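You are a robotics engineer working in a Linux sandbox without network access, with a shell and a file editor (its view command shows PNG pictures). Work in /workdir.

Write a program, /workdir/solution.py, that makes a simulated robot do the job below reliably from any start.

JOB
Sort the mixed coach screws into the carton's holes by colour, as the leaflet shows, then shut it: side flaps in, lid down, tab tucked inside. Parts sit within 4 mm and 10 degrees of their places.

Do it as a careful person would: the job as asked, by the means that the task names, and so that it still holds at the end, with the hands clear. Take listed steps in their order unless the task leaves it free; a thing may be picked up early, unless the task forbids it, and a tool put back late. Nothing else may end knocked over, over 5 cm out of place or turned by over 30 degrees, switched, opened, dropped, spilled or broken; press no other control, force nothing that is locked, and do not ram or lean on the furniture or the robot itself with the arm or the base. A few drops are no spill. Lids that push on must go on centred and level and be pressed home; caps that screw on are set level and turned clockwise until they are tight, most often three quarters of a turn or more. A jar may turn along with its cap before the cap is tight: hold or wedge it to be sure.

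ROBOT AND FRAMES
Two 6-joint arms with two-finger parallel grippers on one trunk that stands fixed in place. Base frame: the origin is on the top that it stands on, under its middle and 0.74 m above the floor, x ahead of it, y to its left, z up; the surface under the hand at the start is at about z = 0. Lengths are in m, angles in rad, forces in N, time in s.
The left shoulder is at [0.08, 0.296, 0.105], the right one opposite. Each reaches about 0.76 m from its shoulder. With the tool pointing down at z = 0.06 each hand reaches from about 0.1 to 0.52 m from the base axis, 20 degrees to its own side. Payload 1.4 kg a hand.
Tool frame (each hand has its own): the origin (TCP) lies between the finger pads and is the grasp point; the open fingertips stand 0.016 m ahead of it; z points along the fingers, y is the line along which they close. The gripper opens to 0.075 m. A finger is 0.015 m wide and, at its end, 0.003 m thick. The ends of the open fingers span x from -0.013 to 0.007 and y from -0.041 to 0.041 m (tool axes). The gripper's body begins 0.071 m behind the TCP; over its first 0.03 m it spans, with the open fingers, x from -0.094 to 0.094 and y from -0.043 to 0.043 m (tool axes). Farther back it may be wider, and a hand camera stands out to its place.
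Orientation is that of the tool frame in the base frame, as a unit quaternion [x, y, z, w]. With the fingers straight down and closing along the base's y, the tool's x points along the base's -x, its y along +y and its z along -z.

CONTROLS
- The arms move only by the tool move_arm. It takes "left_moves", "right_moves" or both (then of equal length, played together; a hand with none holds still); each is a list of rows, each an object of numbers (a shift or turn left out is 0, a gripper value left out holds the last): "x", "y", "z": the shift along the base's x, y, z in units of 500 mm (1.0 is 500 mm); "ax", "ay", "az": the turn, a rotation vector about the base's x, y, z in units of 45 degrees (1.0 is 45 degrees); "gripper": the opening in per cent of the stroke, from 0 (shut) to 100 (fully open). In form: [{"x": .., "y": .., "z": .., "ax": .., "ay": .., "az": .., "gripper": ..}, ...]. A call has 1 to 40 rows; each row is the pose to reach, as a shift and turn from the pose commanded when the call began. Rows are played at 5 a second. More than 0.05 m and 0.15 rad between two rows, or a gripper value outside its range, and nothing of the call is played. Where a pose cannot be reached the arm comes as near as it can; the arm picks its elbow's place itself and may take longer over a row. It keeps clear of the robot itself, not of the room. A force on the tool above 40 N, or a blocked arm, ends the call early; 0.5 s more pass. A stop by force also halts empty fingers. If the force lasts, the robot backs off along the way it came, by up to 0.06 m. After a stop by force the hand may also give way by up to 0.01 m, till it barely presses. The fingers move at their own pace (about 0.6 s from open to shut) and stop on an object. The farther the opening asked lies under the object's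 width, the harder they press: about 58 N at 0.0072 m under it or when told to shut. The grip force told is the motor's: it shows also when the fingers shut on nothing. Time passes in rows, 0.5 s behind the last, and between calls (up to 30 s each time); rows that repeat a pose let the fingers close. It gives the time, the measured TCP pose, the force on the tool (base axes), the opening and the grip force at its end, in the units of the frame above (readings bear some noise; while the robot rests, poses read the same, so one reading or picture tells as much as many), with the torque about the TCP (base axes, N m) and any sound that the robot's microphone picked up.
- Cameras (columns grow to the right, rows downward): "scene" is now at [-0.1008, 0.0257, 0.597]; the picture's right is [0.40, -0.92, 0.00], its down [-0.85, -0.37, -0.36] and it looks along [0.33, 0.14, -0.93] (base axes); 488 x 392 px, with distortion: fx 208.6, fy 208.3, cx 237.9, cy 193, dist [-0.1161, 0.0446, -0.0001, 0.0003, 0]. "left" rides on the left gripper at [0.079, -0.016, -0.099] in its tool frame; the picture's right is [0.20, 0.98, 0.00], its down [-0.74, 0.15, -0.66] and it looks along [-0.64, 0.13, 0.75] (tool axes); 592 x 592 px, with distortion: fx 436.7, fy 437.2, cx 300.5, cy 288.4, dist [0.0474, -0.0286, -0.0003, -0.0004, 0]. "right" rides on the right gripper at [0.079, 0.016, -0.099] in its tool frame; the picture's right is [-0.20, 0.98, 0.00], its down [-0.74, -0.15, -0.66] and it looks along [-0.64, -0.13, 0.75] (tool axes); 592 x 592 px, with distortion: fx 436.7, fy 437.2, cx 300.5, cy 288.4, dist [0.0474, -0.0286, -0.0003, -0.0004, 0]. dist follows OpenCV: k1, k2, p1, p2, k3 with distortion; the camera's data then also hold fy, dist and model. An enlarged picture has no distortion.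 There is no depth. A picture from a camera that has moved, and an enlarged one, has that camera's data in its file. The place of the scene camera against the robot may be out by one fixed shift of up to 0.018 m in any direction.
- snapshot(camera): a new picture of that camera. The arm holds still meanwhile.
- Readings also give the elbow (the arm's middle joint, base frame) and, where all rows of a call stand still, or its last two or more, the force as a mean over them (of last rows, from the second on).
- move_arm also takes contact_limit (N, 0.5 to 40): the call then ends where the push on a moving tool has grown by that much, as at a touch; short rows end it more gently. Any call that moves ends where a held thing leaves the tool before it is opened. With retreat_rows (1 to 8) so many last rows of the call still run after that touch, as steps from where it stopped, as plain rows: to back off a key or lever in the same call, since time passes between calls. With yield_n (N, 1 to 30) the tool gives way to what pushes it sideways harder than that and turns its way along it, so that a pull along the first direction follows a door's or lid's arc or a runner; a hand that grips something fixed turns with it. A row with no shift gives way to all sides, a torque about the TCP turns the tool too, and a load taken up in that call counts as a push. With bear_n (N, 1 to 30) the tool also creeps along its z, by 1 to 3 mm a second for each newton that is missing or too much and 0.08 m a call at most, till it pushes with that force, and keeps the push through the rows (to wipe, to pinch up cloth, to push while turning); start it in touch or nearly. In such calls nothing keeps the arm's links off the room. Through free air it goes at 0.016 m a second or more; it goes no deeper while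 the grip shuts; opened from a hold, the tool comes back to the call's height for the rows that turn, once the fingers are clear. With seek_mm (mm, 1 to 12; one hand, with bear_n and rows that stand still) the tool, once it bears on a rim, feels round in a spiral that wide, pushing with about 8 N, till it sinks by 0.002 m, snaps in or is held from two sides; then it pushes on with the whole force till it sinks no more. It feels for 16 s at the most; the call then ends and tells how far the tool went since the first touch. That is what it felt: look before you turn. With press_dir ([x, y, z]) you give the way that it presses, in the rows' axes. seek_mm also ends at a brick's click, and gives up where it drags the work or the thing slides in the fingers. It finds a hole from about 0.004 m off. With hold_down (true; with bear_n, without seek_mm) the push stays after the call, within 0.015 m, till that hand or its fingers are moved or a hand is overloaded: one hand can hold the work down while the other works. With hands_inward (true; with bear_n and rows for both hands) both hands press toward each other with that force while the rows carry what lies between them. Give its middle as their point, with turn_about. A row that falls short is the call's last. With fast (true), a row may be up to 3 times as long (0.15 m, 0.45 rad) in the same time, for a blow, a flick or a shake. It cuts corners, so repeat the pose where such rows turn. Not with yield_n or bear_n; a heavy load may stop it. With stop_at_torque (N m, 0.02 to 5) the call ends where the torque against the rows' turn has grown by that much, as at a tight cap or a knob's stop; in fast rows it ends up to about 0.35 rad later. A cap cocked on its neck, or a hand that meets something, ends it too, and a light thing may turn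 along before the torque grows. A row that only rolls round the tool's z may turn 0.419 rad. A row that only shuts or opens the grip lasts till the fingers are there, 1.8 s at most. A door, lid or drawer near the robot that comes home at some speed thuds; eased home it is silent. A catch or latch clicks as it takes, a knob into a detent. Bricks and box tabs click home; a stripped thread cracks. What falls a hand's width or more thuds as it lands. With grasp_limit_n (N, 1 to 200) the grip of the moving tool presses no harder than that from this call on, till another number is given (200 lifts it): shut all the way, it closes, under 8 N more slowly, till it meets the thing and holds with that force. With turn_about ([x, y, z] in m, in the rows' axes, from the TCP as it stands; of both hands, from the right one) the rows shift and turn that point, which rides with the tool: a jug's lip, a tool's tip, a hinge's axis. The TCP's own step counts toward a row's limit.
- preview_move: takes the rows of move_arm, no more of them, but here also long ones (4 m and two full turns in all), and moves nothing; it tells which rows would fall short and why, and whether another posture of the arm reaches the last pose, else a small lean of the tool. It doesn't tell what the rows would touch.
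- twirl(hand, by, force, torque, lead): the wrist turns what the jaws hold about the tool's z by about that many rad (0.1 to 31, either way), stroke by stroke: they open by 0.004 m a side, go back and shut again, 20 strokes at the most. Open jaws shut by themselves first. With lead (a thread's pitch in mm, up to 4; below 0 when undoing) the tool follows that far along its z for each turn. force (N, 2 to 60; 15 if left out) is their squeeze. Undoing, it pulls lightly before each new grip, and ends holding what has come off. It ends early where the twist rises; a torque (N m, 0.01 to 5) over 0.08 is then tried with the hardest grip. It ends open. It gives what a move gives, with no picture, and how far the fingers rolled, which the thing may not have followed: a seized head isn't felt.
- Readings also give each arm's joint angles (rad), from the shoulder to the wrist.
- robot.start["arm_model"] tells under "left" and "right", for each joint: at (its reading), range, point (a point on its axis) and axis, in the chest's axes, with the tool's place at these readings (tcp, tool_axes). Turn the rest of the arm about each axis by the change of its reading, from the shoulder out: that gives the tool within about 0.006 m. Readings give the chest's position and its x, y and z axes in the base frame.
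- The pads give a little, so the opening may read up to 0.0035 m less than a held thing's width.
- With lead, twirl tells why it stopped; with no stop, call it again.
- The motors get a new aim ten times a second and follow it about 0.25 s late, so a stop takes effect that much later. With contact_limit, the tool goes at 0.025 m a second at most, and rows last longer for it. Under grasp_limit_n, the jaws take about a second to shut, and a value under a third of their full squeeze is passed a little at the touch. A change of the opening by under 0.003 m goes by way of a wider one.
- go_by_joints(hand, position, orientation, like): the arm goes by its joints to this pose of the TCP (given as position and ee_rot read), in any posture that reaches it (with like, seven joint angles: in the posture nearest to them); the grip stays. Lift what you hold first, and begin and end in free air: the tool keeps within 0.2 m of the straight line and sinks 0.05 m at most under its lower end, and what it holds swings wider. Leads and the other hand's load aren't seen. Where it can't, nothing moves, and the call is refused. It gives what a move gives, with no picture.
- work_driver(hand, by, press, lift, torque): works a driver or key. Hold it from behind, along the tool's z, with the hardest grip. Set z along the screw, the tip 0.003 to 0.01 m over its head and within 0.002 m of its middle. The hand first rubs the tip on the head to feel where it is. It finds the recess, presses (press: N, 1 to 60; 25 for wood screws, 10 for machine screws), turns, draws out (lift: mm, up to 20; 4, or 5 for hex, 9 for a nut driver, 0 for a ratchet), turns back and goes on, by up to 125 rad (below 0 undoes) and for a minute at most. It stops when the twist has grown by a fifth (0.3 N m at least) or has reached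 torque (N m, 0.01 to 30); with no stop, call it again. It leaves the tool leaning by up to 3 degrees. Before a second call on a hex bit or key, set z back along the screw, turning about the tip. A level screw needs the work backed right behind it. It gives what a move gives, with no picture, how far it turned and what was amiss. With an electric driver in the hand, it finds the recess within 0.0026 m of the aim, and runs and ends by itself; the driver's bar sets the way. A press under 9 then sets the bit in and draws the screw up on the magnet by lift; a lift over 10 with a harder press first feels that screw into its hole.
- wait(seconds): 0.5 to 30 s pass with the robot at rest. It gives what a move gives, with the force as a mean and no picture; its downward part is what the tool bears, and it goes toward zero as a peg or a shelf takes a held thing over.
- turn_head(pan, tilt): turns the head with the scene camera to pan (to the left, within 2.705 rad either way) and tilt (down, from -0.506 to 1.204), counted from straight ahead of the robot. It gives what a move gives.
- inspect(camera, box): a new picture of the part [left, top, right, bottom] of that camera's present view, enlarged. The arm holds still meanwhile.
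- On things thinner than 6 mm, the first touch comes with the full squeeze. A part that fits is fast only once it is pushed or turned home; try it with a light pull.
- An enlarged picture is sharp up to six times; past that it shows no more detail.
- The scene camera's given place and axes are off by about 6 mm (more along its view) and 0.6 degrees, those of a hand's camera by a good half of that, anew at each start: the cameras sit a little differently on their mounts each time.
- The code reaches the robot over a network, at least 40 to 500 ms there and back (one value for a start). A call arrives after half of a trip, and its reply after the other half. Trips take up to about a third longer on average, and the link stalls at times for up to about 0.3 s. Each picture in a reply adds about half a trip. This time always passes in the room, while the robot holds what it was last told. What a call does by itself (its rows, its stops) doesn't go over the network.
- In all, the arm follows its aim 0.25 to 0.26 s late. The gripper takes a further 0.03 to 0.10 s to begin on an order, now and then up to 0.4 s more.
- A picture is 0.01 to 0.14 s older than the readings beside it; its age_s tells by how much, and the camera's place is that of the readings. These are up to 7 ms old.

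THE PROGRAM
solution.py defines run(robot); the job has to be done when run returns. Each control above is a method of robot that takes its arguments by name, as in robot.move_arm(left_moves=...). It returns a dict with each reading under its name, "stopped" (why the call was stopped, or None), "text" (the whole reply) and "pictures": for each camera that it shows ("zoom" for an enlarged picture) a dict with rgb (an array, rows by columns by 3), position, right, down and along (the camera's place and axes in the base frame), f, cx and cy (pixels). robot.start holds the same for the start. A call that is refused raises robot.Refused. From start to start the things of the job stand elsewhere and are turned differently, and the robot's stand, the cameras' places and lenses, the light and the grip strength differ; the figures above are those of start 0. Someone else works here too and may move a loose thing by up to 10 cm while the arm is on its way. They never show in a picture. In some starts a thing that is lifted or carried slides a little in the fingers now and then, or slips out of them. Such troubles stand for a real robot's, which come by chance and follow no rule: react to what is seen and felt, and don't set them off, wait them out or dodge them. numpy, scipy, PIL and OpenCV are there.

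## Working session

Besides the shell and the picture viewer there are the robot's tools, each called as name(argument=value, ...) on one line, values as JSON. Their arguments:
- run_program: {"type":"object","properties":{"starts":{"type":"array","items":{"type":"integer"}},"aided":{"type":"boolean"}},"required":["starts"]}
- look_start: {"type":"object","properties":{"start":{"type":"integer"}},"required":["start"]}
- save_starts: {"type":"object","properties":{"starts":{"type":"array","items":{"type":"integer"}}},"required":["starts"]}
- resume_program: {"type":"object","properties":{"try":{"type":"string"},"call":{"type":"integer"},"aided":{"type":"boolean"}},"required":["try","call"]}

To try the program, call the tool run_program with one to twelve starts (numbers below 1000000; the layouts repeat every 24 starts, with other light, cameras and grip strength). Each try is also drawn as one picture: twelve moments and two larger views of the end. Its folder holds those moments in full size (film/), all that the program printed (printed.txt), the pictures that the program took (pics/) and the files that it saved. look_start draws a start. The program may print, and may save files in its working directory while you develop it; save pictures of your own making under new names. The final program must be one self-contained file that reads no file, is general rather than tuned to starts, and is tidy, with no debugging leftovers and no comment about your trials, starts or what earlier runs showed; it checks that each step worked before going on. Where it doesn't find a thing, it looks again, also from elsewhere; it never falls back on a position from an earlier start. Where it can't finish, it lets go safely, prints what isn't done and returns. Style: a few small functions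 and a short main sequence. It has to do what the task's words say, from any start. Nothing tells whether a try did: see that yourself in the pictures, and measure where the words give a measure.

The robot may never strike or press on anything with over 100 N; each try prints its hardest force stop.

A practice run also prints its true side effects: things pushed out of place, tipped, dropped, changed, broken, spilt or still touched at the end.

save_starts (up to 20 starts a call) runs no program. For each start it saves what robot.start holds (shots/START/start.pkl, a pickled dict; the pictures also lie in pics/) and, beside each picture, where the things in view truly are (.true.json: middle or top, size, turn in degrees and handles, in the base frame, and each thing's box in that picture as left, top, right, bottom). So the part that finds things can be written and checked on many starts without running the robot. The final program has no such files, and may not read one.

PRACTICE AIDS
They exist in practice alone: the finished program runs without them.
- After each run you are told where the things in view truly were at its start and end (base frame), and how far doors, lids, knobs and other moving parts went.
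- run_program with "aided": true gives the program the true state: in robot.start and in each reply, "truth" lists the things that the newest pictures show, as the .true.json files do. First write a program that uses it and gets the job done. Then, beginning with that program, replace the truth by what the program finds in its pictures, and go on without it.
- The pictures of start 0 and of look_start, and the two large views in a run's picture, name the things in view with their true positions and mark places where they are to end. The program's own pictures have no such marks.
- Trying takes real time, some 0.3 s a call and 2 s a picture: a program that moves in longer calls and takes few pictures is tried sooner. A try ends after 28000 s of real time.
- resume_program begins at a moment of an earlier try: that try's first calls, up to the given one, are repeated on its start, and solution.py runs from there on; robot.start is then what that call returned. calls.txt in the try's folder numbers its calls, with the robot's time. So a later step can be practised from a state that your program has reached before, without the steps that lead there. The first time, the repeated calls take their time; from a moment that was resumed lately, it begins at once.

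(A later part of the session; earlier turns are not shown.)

```bash
cd /workdir && wc -l src/*.py && cat src/a_base.py src/b_kin.py src/c_belief.py
```

```text
  184 src/a_base.py
   61 src/b_kin.py
   53 src/c_belief.py
  131 src/d_arm.py
  135 src/e_things.py
  175 src/f_view.py
   85 src/g_scene.py
  184 src/h_sort.py
  163 src/i_shut.py
   21 src/z_main.py
 1192 total
"""Sort coach screws into their carton by colour and shut the carton.

The scene camera finds the things and checks each step; the hand cameras guide the fingers.
Every picture of a known thing also refines the errors of the arms' readings and the cameras.
Lengths are in metres; the angles in the tables below and in attitude() are in degrees.
"""
import functools
import itertools

import cv2
import numpy as np
from scipy import ndimage
from scipy.spatial.distance import cdist
from scipy.spatial.transform import Rotation

MM = 0.001
DEG = np.pi / 180

# The carton's frame: x along the front to the right, y towards the lid, z up from the table.
HOLES = [np.array([x, y, 28.5]) * MM for x in (-51, -17, 17, 51) for y in (20, -20)]
HOLE_COLOURS = ["yellow"] * 4 + ["black"] * 2 + ["zinc"] * 2
HOLE_RADIUS = 4.5 * MM
INSERT_Z = 28.5 * MM
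LABELS = ((-68.4, -0.6, -8, 8, 1), (1.0, 33.0, -8, 8, 1), (35.0, 68.2, -8, 8, -1))  # see patch()
LID_STRIPE = (-73.4, 73.4, 10.5, 26.3, 1)
CARDS = {"left": (39, 34.5), "right": (39, 34.5), "lid": (75, 86), "tab": (72, 15.3)}  # mm: half width, length
OPEN = {"left": 132, "right": 138, "lid": 128, "tab": 36}
# Tucking, stage by stage: the y of the front and of the rear fingertip, and their height (mm).
TUCK = ((-59, 13, 115), (-59, 13, 76), (-52, 16, 75.5), (-46, 19, 75), (-39.5, 21, 75), (-39.5, 21, 68),
        (-39.5, 21, 56), (-40.5, 21, 51), (-42.5, 21, 46), (-47, 21, 46), (-47, 21, 62), (-50, 21, 120))

# The blocks, and the screws, whose frame lies in the middle of the head with z down the shank.
BLOCK_HALF, BLOCK_Z = 55 * MM, 28 * MM
SOCKETS = [np.array([x, y, 28]) * MM for x in (-25, 25) for y in (-25, 25)]
HEAD_FLATS, HEAD_HALF, TIP = 13 * MM, 2.8 * MM, 43.2 * MM
HEAD_IN_BLOCK, HEAD_IN_CARTON = 49.2 * MM, 47.2 * MM

# The hand, in the tool frame.
STROKE = 75 * MM
FINGERTIP, FINGER_CORNER = np.array([0, 0, 16]) * MM, np.array([6, 0, 16]) * MM
GRIP_POINT = np.array([-2, 0, 6]) * MM
PICK_GAP, RELEASE_GAP = 28 * MM, 20 * MM
ROW_UNITS = np.array([0.5] * 3 + [np.pi / 4] * 3)
REST = {"left": np.array([-0.3, -0.8, 1.95, 0.5, 1.57, 0]), "right": np.array([0, -0.8, 1.95, 0.5, 1.57, 0])}


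class Trouble(Exception):
    """A step did not work."""


# ---------------------------------------------------------------- geometry

def frame(position=(0, 0, 0), turn=(0, 0, 0)):
    """A 4 x 4 pose from a position and a rotation vector or matrix."""
    pose = np.eye(4)
    turn = np.asarray(turn, float)
    pose[:3, :3] = turn if turn.ndim == 2 else cv2.Rodrigues(turn)[0]
    pose[:3, 3] = position
    return pose


def inverse(pose):
    return frame(-pose[:3, :3].T @ pose[:3, 3], pose[:3, :3].T)


def apply(pose, points):
    return np.asarray(points) @ pose[:3, :3].T + pose[:3, 3]


def on_table(x, y, yaw):
    return frame((x, y, 0), (0, 0, yaw))


def yaw_of(pose):
    return np.arctan2(pose[1, 0], pose[0, 0])


def raised(pose, height):
    return frame((0, 0, height)) @ pose


def difference(start, end):
    """Shift and rotation vector, in the outer frame's axes, that lead from one pose to another."""
    turn = Rotation.from_matrix(end[:3, :3] @ start[:3, :3].T).as_rotvec()
    return np.concatenate([end[:3, 3] - start[:3, 3], turn])


def moved(pose, step):
    return frame(pose[:3, 3] + step[:3], frame(turn=step[3:])[:3, :3] @ pose[:3, :3])


def attitude(heading, lean=0, roll=0):
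    """The tool pointing down, its camera looking along `heading`, its fingers leant that way."""
    turn = Rotation.from_euler("ZYX", [heading, -lean, roll], degrees=True).as_matrix()
    return turn @ np.diag([-1.0, 1, -1])


def tool_at(point, turn, tool_point):
    """The tool pose with this rotation that brings a point of the tool to a place."""
    return frame(point - turn @ tool_point, turn)


def box(pose, low, high):
    """A box between two corners (mm) of a frame, as its inverse pose and half sizes."""
    low, high = np.array(low) * MM, np.array(high) * MM
    return inverse(pose @ frame((low + high) / 2)), (high - low) / 2


def clearance(balls, boxes):
    """The least distance between balls (x, y, z, radius) and boxes."""
    poses, halves = map(np.array, zip(*boxes))
    local = balls[:, :3] @ poses[:, :3, :3].transpose(0, 2, 1) + poses[:, None, :3, 3]
    outside = np.abs(local) - halves[:, None]
    distance = np.linalg.norm(np.maximum(outside, 0), axis=2) + np.minimum(outside.max(2), 0)
    return (distance - balls[:, 3]).min()


def spacing(balls, others):
    """The least distance between two sets of balls."""
    return (cdist(balls[:, :3], others[:, :3]) - balls[:, 3:] - others[:, 3]).min()


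def hidden(eye, points, boxes):
    """Which of the points a box hides from the eye."""
    result = np.zeros(len(points), bool)
    for pose, half in boxes:
        start = apply(pose, eye)
        ray = apply(pose, points) - start + 1e-9
        near, far = (-half - start) / ray, (half - start) / ray
        enter, leave = np.minimum(near, far).max(1), np.maximum(near, far).min(1)
        result |= (enter < leave) & (enter < 0.995) & (leave > 0)
    return result


# ---------------------------------------------------------------- shapes

def hinge(part, angles):
    """The frame of a flap, the lid or the tab in the carton's: x along the fold, y along the card."""
    if part == "tab":
        return hinge("lid", angles) @ frame((0, CARDS["lid"][1] * MM, 0), ((angles["tab"] - 90) * DEG, 0, 0))
    place, yaw = {"left": ((-75, 0, 57), -90), "right": ((75, 0, 57), 90),
                  "lid": ((0, 45, 58), 180)}[part]
    return frame(np.array(place) * MM, (0, 0, yaw * DEG)) @ frame(turn=(angles[part] * DEG, 0, 0))


def screw_boxes(screw):
    return [box(screw, (-7.5, -6.5, -2.8), (7.5, 6.5, 2.8)), box(screw, (-4, -4, 0), (4, 4, 43))]


def upright(pose, place, height):
    """The pose of a screw that stands at a place of a thing, its flats facing the thing's x."""
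    return pose @ frame((*place[:2], height), attitude(90))


@functools.lru_cache
def hand_balls(gap, side):
    """Balls that fill the fingers, the gripper's body and the camera, in the tool frame."""
    balls = []
    for back in (2.5, 7, 13, 20, 28, 37, 47, 58, 70):
        thick = np.interp(back, (0, 28, 80), (2.5, 7, 28))
        edge = np.interp(back, (0, 22, 55, 61, 71), (-5.5, -24, -54, -64, -95))
        radius = max(0.6 * thick, 2.5)
        for x in np.linspace(edge + radius, 6 - radius, int((6 - edge) / (1.7 * radius)) + 1):
            balls += [(x, way * (gap / MM + thick) / 2, 16 - back, radius) for way in (-1, 1)]
    wide = max(gap / MM / 2 + 14, 34)
    balls += [(x, y, -80, 17) for x in np.linspace(-81, -7, 4) for y in np.linspace(-wide, wide, 4)]
    balls += [(-44, 0, z, 32) for z in (-110, -145, -180)]
    out = 1 if side == "right" else -1
    balls += [(x, out * (x + 44) / 7.3, -116, 9) for x in (0, 20, 40, 60)] + [(88, out * 18, -111, 20)]
    return np.array(balls) * MM


SURROUNDINGS = [box(np.eye(4), *corners) for corners in (
    ((-900, -900, -50), (900, 900, 0)),  # the table
    ((-50, -50, 0), (50, 50, 25)), ((-25, -25, 0), (25, 25, 600)),  # the scene camera's pole
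    ((25, 265, 0), (95, 335, 70)), ((25, -335, 0), (95, -265, 70)),  # the arms' feet
    ((540, -900, 0), (900, 900, 900)), ((-900, -900, 0), (900, -445, 900)))]  # the ends of the work space
UNKNOWN_PLACE = (0.05, 0.05, 0.3)
SCREW_BALLS = np.array([(0, 0, 0, 7.5)] + [(0, 0, z, 4) for z in (10, 17, 24, 31, 39)]) * MM


def placed(pose, balls):
    return np.c_[apply(pose, balls[:, :3]), balls[:, 3]]



# ---------------------------------------------------------------- arms

class Chain:
    """The kinematics of one arm: from joint readings, given their errors, to true poses and back."""

    JOINTS = [0, 1, 3, 4, 5, 6]
    # Errors: offsets and play of the joints, sag of shoulder and wrist, shift and tilt of the foot.
    EXPECTED = np.r_[np.zeros(12), 0.012, 0.015, np.zeros(5)]
    SPREAD = np.r_[[0.022] * 6, [0.0013] * 6, 0.008, 0.005, 0.006, 0.004, 0.003, 0.008, 0.012]
    EXACT = np.zeros(19)

    def __init__(self, start, side):
        model, chest = start["arm_model"][side], np.array(start["chest position"])
        self.zero = np.array(model["at"])[self.JOINTS]
        self.low, self.high = np.array(model["range"])[self.JOINTS].T
        self.points = np.array(model["point"])[self.JOINTS] + chest
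        axes = np.array(model["axis"])[self.JOINTS]
        self.axes = axes / np.linalg.norm(axes, axis=1, keepdims=True)
        turn = Rotation.from_matrix(np.array(model["tool_axes"]).T).as_matrix()
        self.tool = frame(np.array(model["tcp"]) + chest, turn)

    def links(self, joints, errors=EXACT):
        """The tool's pose, and each joint's point and axis."""
        sag = (0, errors[12] * np.sin(joints[1]), 0, errors[13] * np.sin(sum(joints[1:4])), 0, 0)
        angles = joints - self.zero + errors[:6] + errors[6:12] + sag
        turn, shift, points, axes = cv2.Rodrigues(np.append(errors[17:19], 0))[0], errors[14:17], [], []
        for point, axis, angle in zip(self.points, self.axes, angles):
            points.append(turn @ point + shift)
            axes.append(turn @ axis)
            turn = turn @ cv2.Rodrigues(axis * angle)[0]
            shift = points[-1] - turn @ point
        return frame(shift, turn) @ self.tool, np.array(points), np.array(axes)

    def pose(self, joints, errors=EXACT):
        return self.links(joints, errors)[0]

    def solve(self, goal, joints=None, errors=EXACT):
        """Joint readings for a tool pose, regardless of the joints' ranges; None if there are none."""
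        if joints is None:
            wrist = apply(goal, (-0.044, 0, -0.17)) - self.points[0]
            joints = np.array([np.arctan2(wrist[1], wrist[0]) * self.axes[0, 2], 0.1, 1.8, 1, 1.57, 0])
        weight = np.array([1, 1, 1, 0.2, 0.2, 0.2])
        for _ in range(20):
            pose, points, axes = self.links(joints, errors)
            error = difference(pose, goal) * weight
            if np.abs(error).max() < 3e-5:
                return joints
            jacobian = np.hstack([np.cross(axes, pose[:3, 3] - points), axes]) * weight
            step = np.linalg.solve(jacobian @ jacobian.T + 1e-5 * np.eye(6), jacobian @ error)
            joints = joints + step * min(1, 0.6 / np.abs(step).max())
        return None

    def margin(self, joints):
        """How far (rad) the joints are from their ends, and the arm from a singular posture."""
        if joints is None:
            return -1
        _, points, axes = self.links(joints)
        wrist_out = (points[4] - points[0])[:2] @ (axes[1, 1], -axes[1, 0])
        return min((joints - self.low).min(), (self.high - joints).min(), joints[2] / 2 - 0.25, 4 * wrist_out - 0.12)


class Belief:
    """A Kalman filter over named entries: errors of the arms and cameras, places of the things."""

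    def __init__(self):
        self.slots, self.mean, self.cov = {}, np.zeros(0), np.zeros((0, 0))

    def __getitem__(self, name):
        return self.mean[self.slots[name]]

    def copy(self):
        twin = Belief()
        twin.adopt(self)
        return twin

    def adopt(self, other):
        self.slots, self.mean, self.cov = dict(other.slots), other.mean.copy(), other.cov.copy()

    def reset(self, name, value, spread):
        """Begin an entry anew."""
        if name not in self.slots:
            self.slots[name] = len(self.mean) + np.arange(len(spread))
            self.mean, self.cov = (np.pad(part, (0, len(spread))) for part in (self.mean, self.cov))
        self.drift(name, spread, keep=0)
        self.mean[self.slots[name]] = value

    def drift(self, name, spread, keep=1, part=slice(None)):
        """Let an entry, or a part of it, keep only a share of its value and change by chance."""
        slot = self.slots[name][part]
        self.mean[slot] *= keep
        self.cov[slot] *= keep
        self.cov[:, slot] *= keep
        self.cov[slot, slot] += np.square(spread)

    def given(self, misfit, names, start=None, outlier=np.inf):
        """The belief after a measurement, and how many standard deviations off that was.

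        misfit(belief) gives the measurement's errors in standard deviations; it depends on `names`.
        """
        trial, prior = (start or self).copy(), np.linalg.inv(self.cov)
        for _ in range(3):
            errors = misfit(trial)
            slope = np.zeros((len(trial.mean), len(errors)))
            for index in np.concatenate([self.slots[name] for name in names]):
                trial.mean[index] += 1e-5
                slope[index] = (misfit(trial) - errors) / 1e-5
                trial.mean[index] -= 1e-5
            weighted = slope / (1 + (errors / outlier) ** 2)
            trial.cov = np.linalg.inv(prior + weighted @ slope.T)
            trial.mean += trial.cov @ (prior @ (self.mean - trial.mean) - weighted @ errors)
        shift = trial.mean - self.mean
        return trial, np.sqrt(shift @ prior @ shift + (misfit(trial) ** 2).sum())
```

```bash
cd /workdir && cat src/d_arm.py src/e_things.py
```

```text
class Arm:
    """One arm. Its poses are the true ones as far as the belief knows; its joint angles are as read."""

    def __init__(self, scene, side):
        start = scene.robot.start
        self.scene, self.side, self.chain = scene, side, Chain(start, side)
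        scene.belief.reset(side, Chain.EXPECTED, Chain.SPREAD)
        scene.belief.reset(side + " camera", 0, [3.5 * MM] * 3 + [0.3 * DEG] * 3)
        self.held = None  # the pose of a held screw in the tool frame
        self.joints = self.chain.zero
        self.read(start)
        self.mount = inverse(self.chain.pose(self.joints)) @ camera_pose(start["pictures"][side])

    def read(self, reply):
        angles = np.array(reply[self.side + "_joint angles"])[Chain.JOINTS]
        turn = Rotation.from_quat(reply[self.side + "_ee_rot"]).as_matrix()
        finer = self.chain.solve(frame(reply[self.side + "_position"], turn), angles)
        keep = np.exp(-np.abs(angles - self.joints).max() / 0.3)  # the play changes as the arm moves
        self.scene.belief.drift(self.side, Chain.SPREAD[6:12] * np.sqrt(1 - keep ** 2), keep, slice(6, 12))
        self.joints = angles if finer is None else finer
        self.gap, self.force = reply[self.side + "_finger_gap"], np.array(reply[self.side + "_ft_force"])

    @property
    def errors(self):
        return self.scene.belief[self.side]

    @property
    def pose(self):
        return self.chain.pose(self.joints, self.errors)

    def solve(self, goal, near=None):
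        return self.chain.solve(goal, near, self.errors)

    def balls(self, joints, gap=None, held=None):
        """Balls that fill the upper arm (five), the forearm and wrist (seven), the hand and a held screw."""
        tool, points, axes = self.chain.links(joints, self.errors)
        line = np.vstack([points[1] + np.outer(np.arange(5) / 4, points[2] - points[1]),
                          points[2] + np.outer(np.arange(1, 6) / 5, points[3] - points[2]),
                          points[4], points[4] - 0.03 * axes[4] * axes[0, 2]])
        hand = hand_balls(round(self.gap if gap is None else gap, 3), self.side)
        screw = [] if held is None else [placed(tool @ held, SCREW_BALLS)]
        return np.vstack([np.column_stack([line, [0.05, 0.04, 0.04, 0.04, 0.05] + [0.04] * 7]), placed(tool, hand)] + screw)

    def room(self, joints, obstacles, gap=None, held=None):
        """How far the arm in a posture is from boxes and balls, and its hand from its upper arm."""
        boxes, others = obstacles
        balls = self.balls(joints, gap, held)
        return min(clearance(balls[1:], boxes), spacing(balls, others), spacing(balls[12:], balls[:5]))

    def glide(self, start, end, pace=1.0):
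        """Joint angles, row by row, from one posture to another."""
        poses = [self.chain.pose(joints) for joints in np.linspace(start, end, 5)]
        steps = np.array([difference(*pair) for pair in zip(poses, poses[1:])]).reshape(-1, 2, 3)
        rows = 4 * (np.linalg.norm(steps, axis=2) / (0.036, 0.12)).max() / pace
        return list(np.linspace(start, end, int(rows) + 2)[1:])

    def route(self, end):
        """A way to a posture that keeps clear of everything: straight, or by a small detour."""
        start = self.joints
        room = functools.partial(self.room, obstacles=self.scene.obstacles(self), held=self.held)
        ends = [(self.chain.pose(joints)[:3, 3], 0.7 * room(joints) - MM) for joints in (start, end)]

        def free(joints):
            place = self.chain.pose(joints)[:3, 3]
            needed = min(tight + 0.15 * np.linalg.norm(place - near) for near, tight in ends)
            return room(joints) >= min(15 * MM, needed)

        lift, chance = np.array([0, -0.6, -0.2, -0.2, 0, 0]), np.random.default_rng(0)
        for detour in np.linspace(0, 1, 150):
            stops = [start + (end - start) * share + detour * (lift + 0.5 * chance.normal(size=6))
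                     for share in (0.15, 0.85)]
            legs = list(zip([start] + stops, stops + [end]))
            if min(map(self.chain.margin, stops)) >= min(0.05, self.chain.margin(start), self.chain.margin(end)) and all(
                    free(joints) for leg in legs for joints in self.glide(*leg, pace=0.4)):
                return [joints for leg in legs for joints in self.glide(*leg)]
        raise Trouble(f"the {self.side} arm finds no free way")

    def line(self, *goals, step=15 * MM):
        """Joint angles, row by row, that take the tool straight through these poses."""
        pose, path = self.pose, [self.joints]
        for goal in goals:
            change = difference(pose, goal)
            rows = int(max(np.linalg.norm(change[:3]) / step, np.linalg.norm(change[3:]) / 0.1)) + 1
            for share in np.arange(1, rows + 1) / rows:
                path.append(self.solve(moved(pose, change * share), path[-1]))
                if self.chain.margin(path[-1]) < 0.005:
                    raise Trouble(f"the {self.side} arm does not reach")
            pose = goal
        return path[1:]

    def rows(self, path, gap):
        """The rows of move_arm for a path. As it begins at the reading, they make up for any lag."""
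        grip = {} if gap is None else {"gripper": float(min(100 * gap / STROKE, 100))}
        steps = [difference(self.chain.pose(path[0]), self.chain.pose(joints)) for joints in path[1:]]
        return [dict(zip(("x", "y", "z", "ax", "ay", "az"), map(float, step / ROW_UNITS)), **grip)
                for step in steps]

    def play(self, path, gap=None, **options):
        return self.scene.play({self: path}, gap, **options)

    def go(self, *goals, step=15 * MM, gap=None, **options):
        return self.play(self.line(*goals, step=step), gap, **options)

    def press(self, *goals, step, gap=None):
        """Go on against a touch. The next move then begins at the aim and not at the reading."""
        path = self.line(*goals, step=step)
        self.play(path, gap)
        self.joints = path[-1]

    def travel(self, goal):
        end = self.solve(goal)
        if self.chain.margin(end) < 0.02:
            raise Trouble(f"the {self.side} arm does not reach")
        self.play(self.route(end))

    def settle(self, goal):
        """Bring the tool exactly to a pose nearby."""
        for _ in range(4):
            if np.abs(difference(self.pose, goal) * (1, 1, 1, 0.05, 0.05, 0.05)).max() < 0.6 * MM:
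                return
            self.go(goal)

    def grip(self, gap, **options):
        self.play([self.joints] * 2, gap, **options)

    def rest(self):
        """Stand upright, out of the other arm's and the scene camera's way."""
        if np.abs(self.joints - REST[self.side]).max() > 0.1:
            self.play(self.route(REST[self.side]))


# ---------------------------------------------------------------- things

def trace(corners, step=3):
    """Short pieces of edge along a line through corners (mm). Seen from outside, the side on
    their right is the lighter one."""
    corners, pieces = np.array(corners, float), []
    for start, end in zip(corners, corners[1:]):
        count = max(1, round(np.linalg.norm(end - start) / step))
        shares = ((np.arange(count) + 0.5) / count)[:, None, None] + [[0], [0.001]]
        pieces.append(start + shares * (end - start))
    return np.concatenate(pieces) * MM


def patch(left, right, near, far, way, z):
    """The edge of a rectangle (mm) that is darker (way 1) or lighter (way -1) than what lies around it."""
    return trace([(left, near, z), (right, near, z), (right, far, z), (left, far, z), (left, near, z)][::way])


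def ring(centre, radius, count=12):
    """The edge of a dark disc."""
    angles = np.arange(count)[:, None] * 2 * np.pi / count + [0, 0.01]
    return centre + radius * np.dstack([np.cos(angles), np.sin(angles), 0 * angles])


def blueness(rgb):
    """Tells the table from card and wood, and their lit faces from the dark ones."""
    return (rgb[..., 2] - rgb[..., 0]) / (rgb.mean(2) / 2 + rgb.mean() / 2 + 5)


class Thing:
    """Something on the table, with edges for the cameras to find and boxes for the arms to avoid."""

    contrast = staticmethod(blueness)

    def __init__(self, belief, name):
        self.belief, self.name, self.screws = belief, name, {}
        self.names = (name,)  # the entries of the belief that the place of its edges depends on

    @property
    def pose(self):
        return on_table(*self.belief[self.name])

    def carrier(self, belief):
        """The frame, in the thing's own, that its edges are given in."""
        return np.eye(4)


class Block(Thing):
    """A block with four sockets; `screws` gives the colour of the screw in each full one."""

    radius, level, tile, turns = 90 * MM, BLOCK_Z, 0.16, np.arange(-135, -45, 6) * DEG

    def screw(self, socket):
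        return upright(self.pose, SOCKETS[socket], HEAD_IN_BLOCK)

    def edges(self, eye):
        sides = []
        for quarter in range(4):
            side = frame(turn=(0, 0, quarter * np.pi / 2))
            face = (eye @ side[:3, 0] - BLOCK_HALF) / eye[2]  # how much of this side shows
            for height in (28,) if face < 0.01 else (28, 0) if face > 0.15 else ():
                sides.append(apply(side, trace([(55, -53, height), (55, 53, height)])))
        return np.concatenate(sides)

    def boxes(self, pose):
        return [box(pose, (-54.9, -54.9, 0.1), (54.9, 54.9, 27.9))] + [
            part for socket in self.screws for part in screw_boxes(upright(pose, SOCKETS[socket], HEAD_IN_BLOCK))]


class Carton(Thing):
    """The carton; `screws` gives the colour in each full hole, `flaps` how far each flap is open."""

    radius, tile, turns = 90 * MM, 0.32, np.arange(-160, -20, 5) * DEG

    def __init__(self, belief, name):
        super().__init__(belief, name)
        self.names, self.flaps = (name, "lid"), {part: OPEN[part] for part in ("left", "right")}
        self.expect_lid(OPEN["lid"])

    def expect_lid(self, angle):
        self.belief.reset("lid", angle * DEG, [4 * DEG])

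    @property
    def angles(self):
        return {**OPEN, **self.flaps, "lid": self.belief["lid"][0] / DEG}

    @property
    def covered(self):
        """Whether the lid hides the inside, so that the carton is known by the lid's print."""
        return self.angles["lid"] < 60

    @property
    def level(self):
        return 70 * MM if self.covered else INSERT_Z

    def contrast(self, rgb):
        return blueness(rgb) if self.covered else np.log(rgb[..., 2] + 10)

    def screw(self, hole):
        return upright(self.pose, HOLES[hole], HEAD_IN_CARTON)

    def carrier(self, belief):
        return hinge("lid", {"lid": belief["lid"][0] / DEG}) if self.covered else np.eye(4)

    def edges(self, eye):
        if self.covered:
            edges = [trace([(-75.3, 75, 1.3), (-75.3, 0, 1.3), (75.3, 0, 1.3), (75.3, 75, 1.3)]), patch(*LID_STRIPE, 1.3)]
            if self.angles["lid"] > 15 and eye[1] < -0.1:
                edges.append(trace([(-62, 95.6, -12), (62, 95.6, -12)]))  # the tab's free edge
            return np.concatenate(edges)
        holes = [ring(place, HOLE_RADIUS) for hole, place in enumerate(HOLES) if hole not in self.screws]
        return np.concatenate(holes + [patch(*label, INSERT_Z / MM) for label in LABELS])

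    def boxes(self, pose, without=None):
        walls = [box(pose, (-75, y, 0), (75, y + 1, 56)) for y in (-45, 44)]
        walls += [box(pose, (x, -45, 0), (x + 1, 45, 56)) for x in (-75, 74)]
        cards = [box(pose @ hinge(part, self.angles), (-half, 0, -0.5), (half, length, 0.5))
                 for part, (half, length) in CARDS.items() if part != without]
        return [box(pose, (-75, -45, 0), (75, 45, 28))] + walls + cards + [
            part for hole in self.screws for part in screw_boxes(upright(pose, HOLES[hole], HEAD_IN_CARTON))]


class Leaflet(Thing):
    """The leaflet on its stand; its frame lies in the middle of its lower edge."""

    radius, level, tile, turns = 350 * MM, 0, 0.16, np.arange(-120, -58, 3) * DEG
    SHEET = frame(turn=(63 * DEG, 0, 0))

    def edges(self, eye):
        return apply(self.SHEET, trace([(-210, 100, 0), (-210, 0, 0), (210, 0, 0), (210, 100, 0)], 6))

    def boxes(self, pose):
        return [box(pose @ self.SHEET, (-209, 1, -40), (209, 297, -1))]
```

```bash
cd /workdir && cat src/f_view.py src/g_scene.py
```

```text
# ---------------------------------------------------------------- seeing

def camera_pose(picture):
    turn = np.array([picture[axis] for axis in ("right", "down", "along")]).T
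    return frame(picture["position"], Rotation.from_matrix(turn).as_matrix())


def sample(image, pixels):
    return ndimage.map_coordinates(image, (pixels[..., 1], pixels[..., 0]), order=1, mode="nearest")


def normals(pieces):
    """Unit vectors to the lighter side of pieces of edge in a picture."""
    along = pieces[:, 1] - pieces[:, 0]
    return along[:, ::-1] * (-1, 1) / np.linalg.norm(along, axis=1, keepdims=True)


class View:
    """A picture and the camera that took it: the scene camera, or that of an arm."""

    def __init__(self, scene, picture, arm=None):
        self.scene, self.arm = scene, arm
        self.names = (arm.side + " camera", arm.side) if arm else ("scene camera",)
        self.rgb, self.stated = picture["rgb"].astype(np.float32), camera_pose(picture)
        if arm:  # count the camera's stated place from the tool
            self.joints, self.stated = arm.joints, inverse(arm.chain.pose(arm.joints)) @ self.stated
        self.focal = np.array([picture["f"], picture.get("fy", picture["f"])])
        self.centre, self.dist = np.array([picture["cx"], picture["cy"]]), picture.get("dist", (0, 0))
        self.free = self.free_of(np.vstack([a.balls(a.joints, held=a.held) for a in scene.arms.values()]))

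    def pose(self, belief=None):
        belief = belief or self.scene.belief
        pose = self.stated @ frame(*belief[self.names[0]].reshape(2, 3))
        return self.arm.chain.pose(self.joints, belief[self.arm.side]) @ pose if self.arm else pose

    def pixels(self, points, belief=None):
        local = apply(inverse(self.pose(belief)), points)
        flat = local[..., :2] / np.maximum(local[..., 2:], MM)
        square = np.minimum((flat ** 2).sum(-1, keepdims=True), 3)
        return flat * (1 + self.dist[0] * square + self.dist[1] * square ** 2) * self.focal + self.centre

    def scale(self, points, belief=None):
        """Pixels a metre at these points."""
        return self.focal[0] / np.maximum(apply(inverse(self.pose(belief)), points)[..., 2], MM)

    def free_of(self, balls):
        """A mask of the pixels that these balls do not cover."""
        free = np.pad(np.ones(np.array(self.rgb.shape[:2]) - 8, np.uint8), 4)
        for pixel, scale, radius in zip(self.pixels(balls[:, :3]), self.scale(balls[:, :3]), balls[:, 3]):
            if self.focal[0] / scale > radius + 15 * MM:
                cv2.circle(free, tuple(map(int, pixel)), int(scale * (radius + 2 * MM)), 0, -1)
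        return free

    def search(self, thing, centre, reach, turns):
        """The best match of a thing's edges within reach of a place, as its score and x, y, yaw."""
        cell, eye, middle = thing.radius / 60, self.pose()[:3, 3], np.array([*centre, thing.level])
        steps = np.arange(-int(reach / cell) - 60, int(reach / cell) + 61) * cell
        places = middle + np.dstack(np.meshgrid(steps, -steps, [0]))
        pixels = self.pixels(places)
        blur = max(0.5, self.scale(middle) * cell / 2)
        plan = sample(cv2.GaussianBlur(thing.contrast(self.rgb), None, min(blur, 6)), pixels)
        covered = hidden(eye, places.reshape(-1, 3), self.scene.boxes(without=thing)).reshape(plan.shape)
        free = (sample(self.free, pixels) * ~ndimage.binary_dilation(covered, iterations=2)).astype(np.float32)
        slope = np.dstack(np.gradient(cv2.GaussianBlur(plan, None, 1.0))[::-1])
        slope *= free[..., None] / np.sqrt((slope ** 2).sum(2, keepdims=True) + 0.03 ** 2)
        best = (-np.inf, None)
        for turn in turns:
            pose = on_table(*centre, turn)
            edges = apply(pose @ thing.carrier(self.scene.belief), thing.edges(apply(inverse(pose), eye)))
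            edges = edges[~hidden(eye, edges[:, 0], thing.boxes(pose))]
            edges = eye + (edges - eye) * (eye[2] - thing.level) / (eye[2] - edges[..., 2:])
            pieces = (edges - middle)[..., :2] * (1, -1) / cell + 60
            pieces, model = pieces[np.abs(pieces[:, 0] - 60).max(1) < 60], np.zeros((121, 121, 2), np.float32)
            np.add.at(model, tuple(pieces[:, 0].round().astype(int).T[::-1]), normals(pieces))
            seen = cv2.matchTemplate(free, np.linalg.norm(model, axis=2), cv2.TM_CCORR)
            scores = cv2.matchTemplate(slope, model, cv2.TM_CCORR) / np.sqrt(np.maximum(seen, 0) + 10)
            _, score, _, (column, row) = cv2.minMaxLoc(scores)
            if score > best[0]:
                best = score, np.array([centre[0] + steps[column + 60], centre[1] - steps[row + 60], turn])
        return best

    def match(self, image, edges, belief, reach):
        """Where edges (base frame) show in the picture: the pixels, normals, and which were found."""
        pieces, span = self.pixels(edges, belief), max(1.5, reach * np.median(self.scale(edges[:, 0], belief)))
        across, steps = normals(pieces), np.arange(-int(4 * span) - 4, int(4 * span) + 5) / 4
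        profile = sample(image, pieces[:, :1] + steps[:, None] * across[:, None])
        rise, steps = profile[:, 8:] - profile[:, :-8], steps[4:-4]
        peak = (rise * (1 - 0.3 * (steps / span) ** 2)).argmax(1)
        found = (rise.max(1) > 0.08) & (peak > 0) & (peak < len(steps) - 1)
        return pieces[:, 0] + steps[peak, None] * across, across, found

    def fit(self, thing, prior, reaches=(4 * MM, 2.5 * MM, 1.5 * MM, 1 * MM)):
        """Refine a belief by the thing's edges. Gives it, and the count and share of edges that fit."""
        image, belief, good = cv2.GaussianBlur(thing.contrast(self.rgb), None, 0.8), prior, []
        others = self.scene.boxes(without=thing)
        for reach in reaches:
            pose, eye = on_table(*belief[thing.name]), self.pose(belief)[:3, 3]
            local = thing.edges(apply(inverse(pose), eye))
            carrier = pose @ thing.carrier(belief)
            points = apply(carrier, local[:, 0])
            local = local[(sample(self.free, self.pixels(points, belief)) > 0)
                          & ~hidden(eye, points, thing.boxes(pose) + others)]
            if len(local) < 12:
                return prior, 0, 0
            targets, across, found = self.match(image, apply(carrier, local), belief, reach)
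            if found.sum() < 12:
                return prior, 0, 0
            scale = np.median(self.scale(points, belief))
            noise = (0.3 + 0.1 * MM * scale) * np.sqrt(found.sum() / 12)

            def misfit(trial):
                pixels = self.pixels(apply(on_table(*trial[thing.name]) @ thing.carrier(trial), local[found, 0]), trial)
                return ((pixels - targets[found]) * across[found]).sum(1) / noise

            tolerance = max(0.7, reach * scale / 2.5) / noise
            belief, _ = prior.given(misfit, self.names + thing.names, belief, tolerance)
            good = np.abs(misfit(belief)) < 1.5 * tolerance
        return belief, good.sum(), good.sum() / len(local)

    def locate(self, thing, reach=30 * MM, turn=10 * DEG):
        """Find a thing near its believed place and learn from that. Tells whether it was found."""
        place = self.scene.belief[thing.name]
        _, seen = self.search(thing, place[:2], reach, place[2] + np.arange(-turn, turn + 0.01, 2.5 * DEG))
        marks = np.array([(x, y, thing.level) for x in (-0.04, 0.04) for y in (-0.03, 0.03)])
        pixels = self.pixels(apply(on_table(*seen), marks))
        noise = 4 * MM * self.scale(apply(on_table(*seen), marks))[:, None]

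        def misfit(trial):
            return ((self.pixels(apply(on_table(*trial[thing.name]), marks), trial) - pixels) / noise).ravel()

        stayed, shifted = self.scene.belief.copy(), self.scene.belief.copy()
        stayed.drift(thing.name, (0.2 * MM, 0.2 * MM, 0.1 * DEG))
        shifted.reset(thing.name, seen, UNKNOWN_PLACE)
        fitted, count, share = None, 0, 0
        for belief in (stayed, shifted):
            rough, surprise = belief.given(misfit, (*self.names, thing.name))
            if surprise < 4 and share < 0.85:
                result = self.fit(thing, rough)
                self.scene.note("locate", self.names[-1], thing.name, *result[1:], surprise, "MOVED" * (belief is shifted))
                if result[1] > 1.15 * count:
                    fitted, count, share = result
        if count >= 20 and share >= 0.55:
            self.scene.belief.adopt(fitted)
        return count >= 20 and share >= 0.55

    def colours(self, points):
        return np.array([sample(channel, self.pixels(points)) for channel in np.moveaxis(self.rgb, 2, 0)]) + 10

    def screw_colour(self, screw, wood):
        """The name of the colour of a screw that stands on something brown; None if no screw is there."""
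        head = np.vstack([ring((0, 0, -HEAD_HALF), radius * MM)[:, 0] for radius in (2, 3.5, 5)])
        shank = np.vstack([ring((0, 0, depth * MM), 2.5 * MM, 6)[:, 0] for depth in range(0, 20, 3)])
        _, green, blue = self.colours(apply(screw, np.vstack([head, shank])))
        if np.percentile(1 - blue / green, 90) > 0.47:  # glare may whiten the head, but not the shank
            return "yellow"
        red, green, _ = np.median(self.colours(apply(screw, head)), axis=1)
        return None if green < 0.83 * red else "zinc" if green > 0.8 * wood[0] else "black"

    def fingertips(self, backdrop):
        """Learn how a hand's camera sits from where the open fingertips darken a view taken with shut fingers."""
        belief, arm, shade = self.scene.belief, self.arm, (self.rgb.max(2) + 1) / (backdrop.rgb.max(2) + 1)
        tips = apply(arm.pose, [(6 * MM, way * (arm.gap / 2 + 1.4 * MM), 15 * MM) for way in (-1, 1)])
        seen = []
        for left, top in self.pixels(tips).astype(int) - 45:
            window = cv2.resize(shade[top:top + 90, left:left + 90], None, fx=4, fy=4)
            labels, _ = ndimage.label(window < (np.percentile(window, 2) + np.median(window)) / 2)
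            rows, columns = np.nonzero(labels == 1 + np.bincount(labels.ravel())[1:].argmax())
            seen.append((left + (columns[rows < rows.min() + 8].mean() + 0.5) / 4 - 0.5, top + rows.min() / 4 - 0.5))
        fitted, surprise = belief.given(lambda trial: (self.pixels(tips, trial) - seen).ravel() / 0.8, self.names[:1])
        self.scene.note("tips", self.names[1], surprise, fitted[self.names[0]][:3] / MM)
        if surprise < 4.5:
            belief.adopt(fitted)
        return surprise < 4.5


class Scene:
    """The robot and the things around it."""

    def __init__(self, robot):
        self.robot, self.belief, self.things = robot, Belief(), []
        self.belief.reset("scene camera", 0, [10 * MM] * 3 + [0.7 * DEG] * 3)
        self.arms = {side: Arm(self, side) for side in ("left", "right")}
        self.carton, self.leaflet = Carton(self.belief, "carton"), Leaflet(self.belief, "leaflet")
        self.blocks = [Block(self.belief, name) for name in ("first block", "second block")]
        self.overview = None

    def note(self, *words):
        pass

    def boxes(self, without=None):
        return [part for thing in self.things if thing is not without for part in thing.boxes(thing.pose)]

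    def nearest_arm(self, thing):
        return self.arms["left" if thing.pose[1, 3] > self.carton.pose[1, 3] else "right"]

    def obstacles(self, arm, without=None, resting=False):
        """The boxes and the balls that an arm has to keep clear of."""
        other, = (other for other in self.arms.values() if other is not arm)
        return SURROUNDINGS + self.boxes(without), other.balls(REST[other.side] if resting else other.joints)

    def play(self, paths, gap=None, **options):
        """Move the arms along paths of joint angles. Tells whether a touch ended the move."""
        count = max(map(len, paths.values()))
        paths = {arm: [arm.joints] + path + path[-1:] * (count - len(path)) for arm, path in paths.items()}
        for first in range(0, count, 40):
            moves = {arm.side + "_moves": arm.rows(path[first:first + 41], gap) for arm, path in paths.items()}
            reply = self.robot.move_arm(**moves, **options)
            for arm in self.arms.values():
                arm.read(reply)
            if reply["stopped"] and "contact_limit" in options:
                return True
            if reply["stopped"] or "out of reach" in reply["text"]:
                raise Trouble(f"a move ended early: {reply['stopped'] or 'out of reach'}")
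        return False

    def look(self, arm=None):
        name = arm.side if arm else "scene"
        return View(self, self.robot.snapshot(camera=name)["pictures"][name], arm)

    def zoom(self, centre, radius):
        """An enlarged picture of a place from the scene camera."""
        size = np.array(self.overview.rgb.shape[1::-1])
        half = size * np.clip(radius * self.overview.scale(centre) / size[1], 1 / 12, 0.5)
        middle = np.clip(self.overview.pixels(centre), half, size - half)
        reply = self.robot.inspect(camera="scene", box=[int(value) for value in (*(middle - half), *(middle + half))])
        return View(self, reply["pictures"]["zoom"])

    def find(self, thing):
        """Look for a thing all over the table with the scene camera, and add it to the known ones."""
        places = itertools.product(np.arange(0.06, 0.38, thing.tile) + thing.tile / 2,
                                   np.arange(-0.38, 0.58, thing.tile) + thing.tile / 2)
        matches = [self.overview.search(thing, place, 0.55 * thing.tile, thing.turns) for place in places]
        ranked = [place for _, place in sorted(matches, key=lambda match: -match[0])
                  if all(np.linalg.norm(place[:2] - other.pose[:2, 3]) > 0.09 for other in self.things)]
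        for place in ranked[:3]:
            self.belief.reset(thing.name, place, UNKNOWN_PLACE)
            if self.zoom(np.array([*place[:2], thing.level]), thing.radius + 15 * MM).locate(thing):
                self.things.append(thing)
                return thing
        raise Trouble(f"the {thing.name} is not to be seen")

    def rest(self, but=None):
        for arm in sorted(self.arms.values(), key=lambda arm: -arm.pose[2, 3]):
            if arm is not but:
                arm.rest()

    def survey(self, pan=0.3):
        """Find the things and the colours of the screws in the blocks, with the arms out of the way."""
        self.robot.turn_head(pan=pan, tilt=1.05)
        self.overview, self.things = self.look(), []
        self.find(self.carton)
        for block in self.blocks:
            self.find(block)
            view = self.zoom(apply(block.pose, (0, 0, BLOCK_Z)), 75 * MM)
            wood = np.median(view.colours(apply(block.pose, ring((0, 0, BLOCK_Z), 45 * MM, 24)[:, 0])), axis=1)
            block.screws = {socket: name for socket in range(4) if (name := view.screw_colour(block.screw(socket), wood))}
            self.note("colours", block.screws)
        self.find(self.leaflet)
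```

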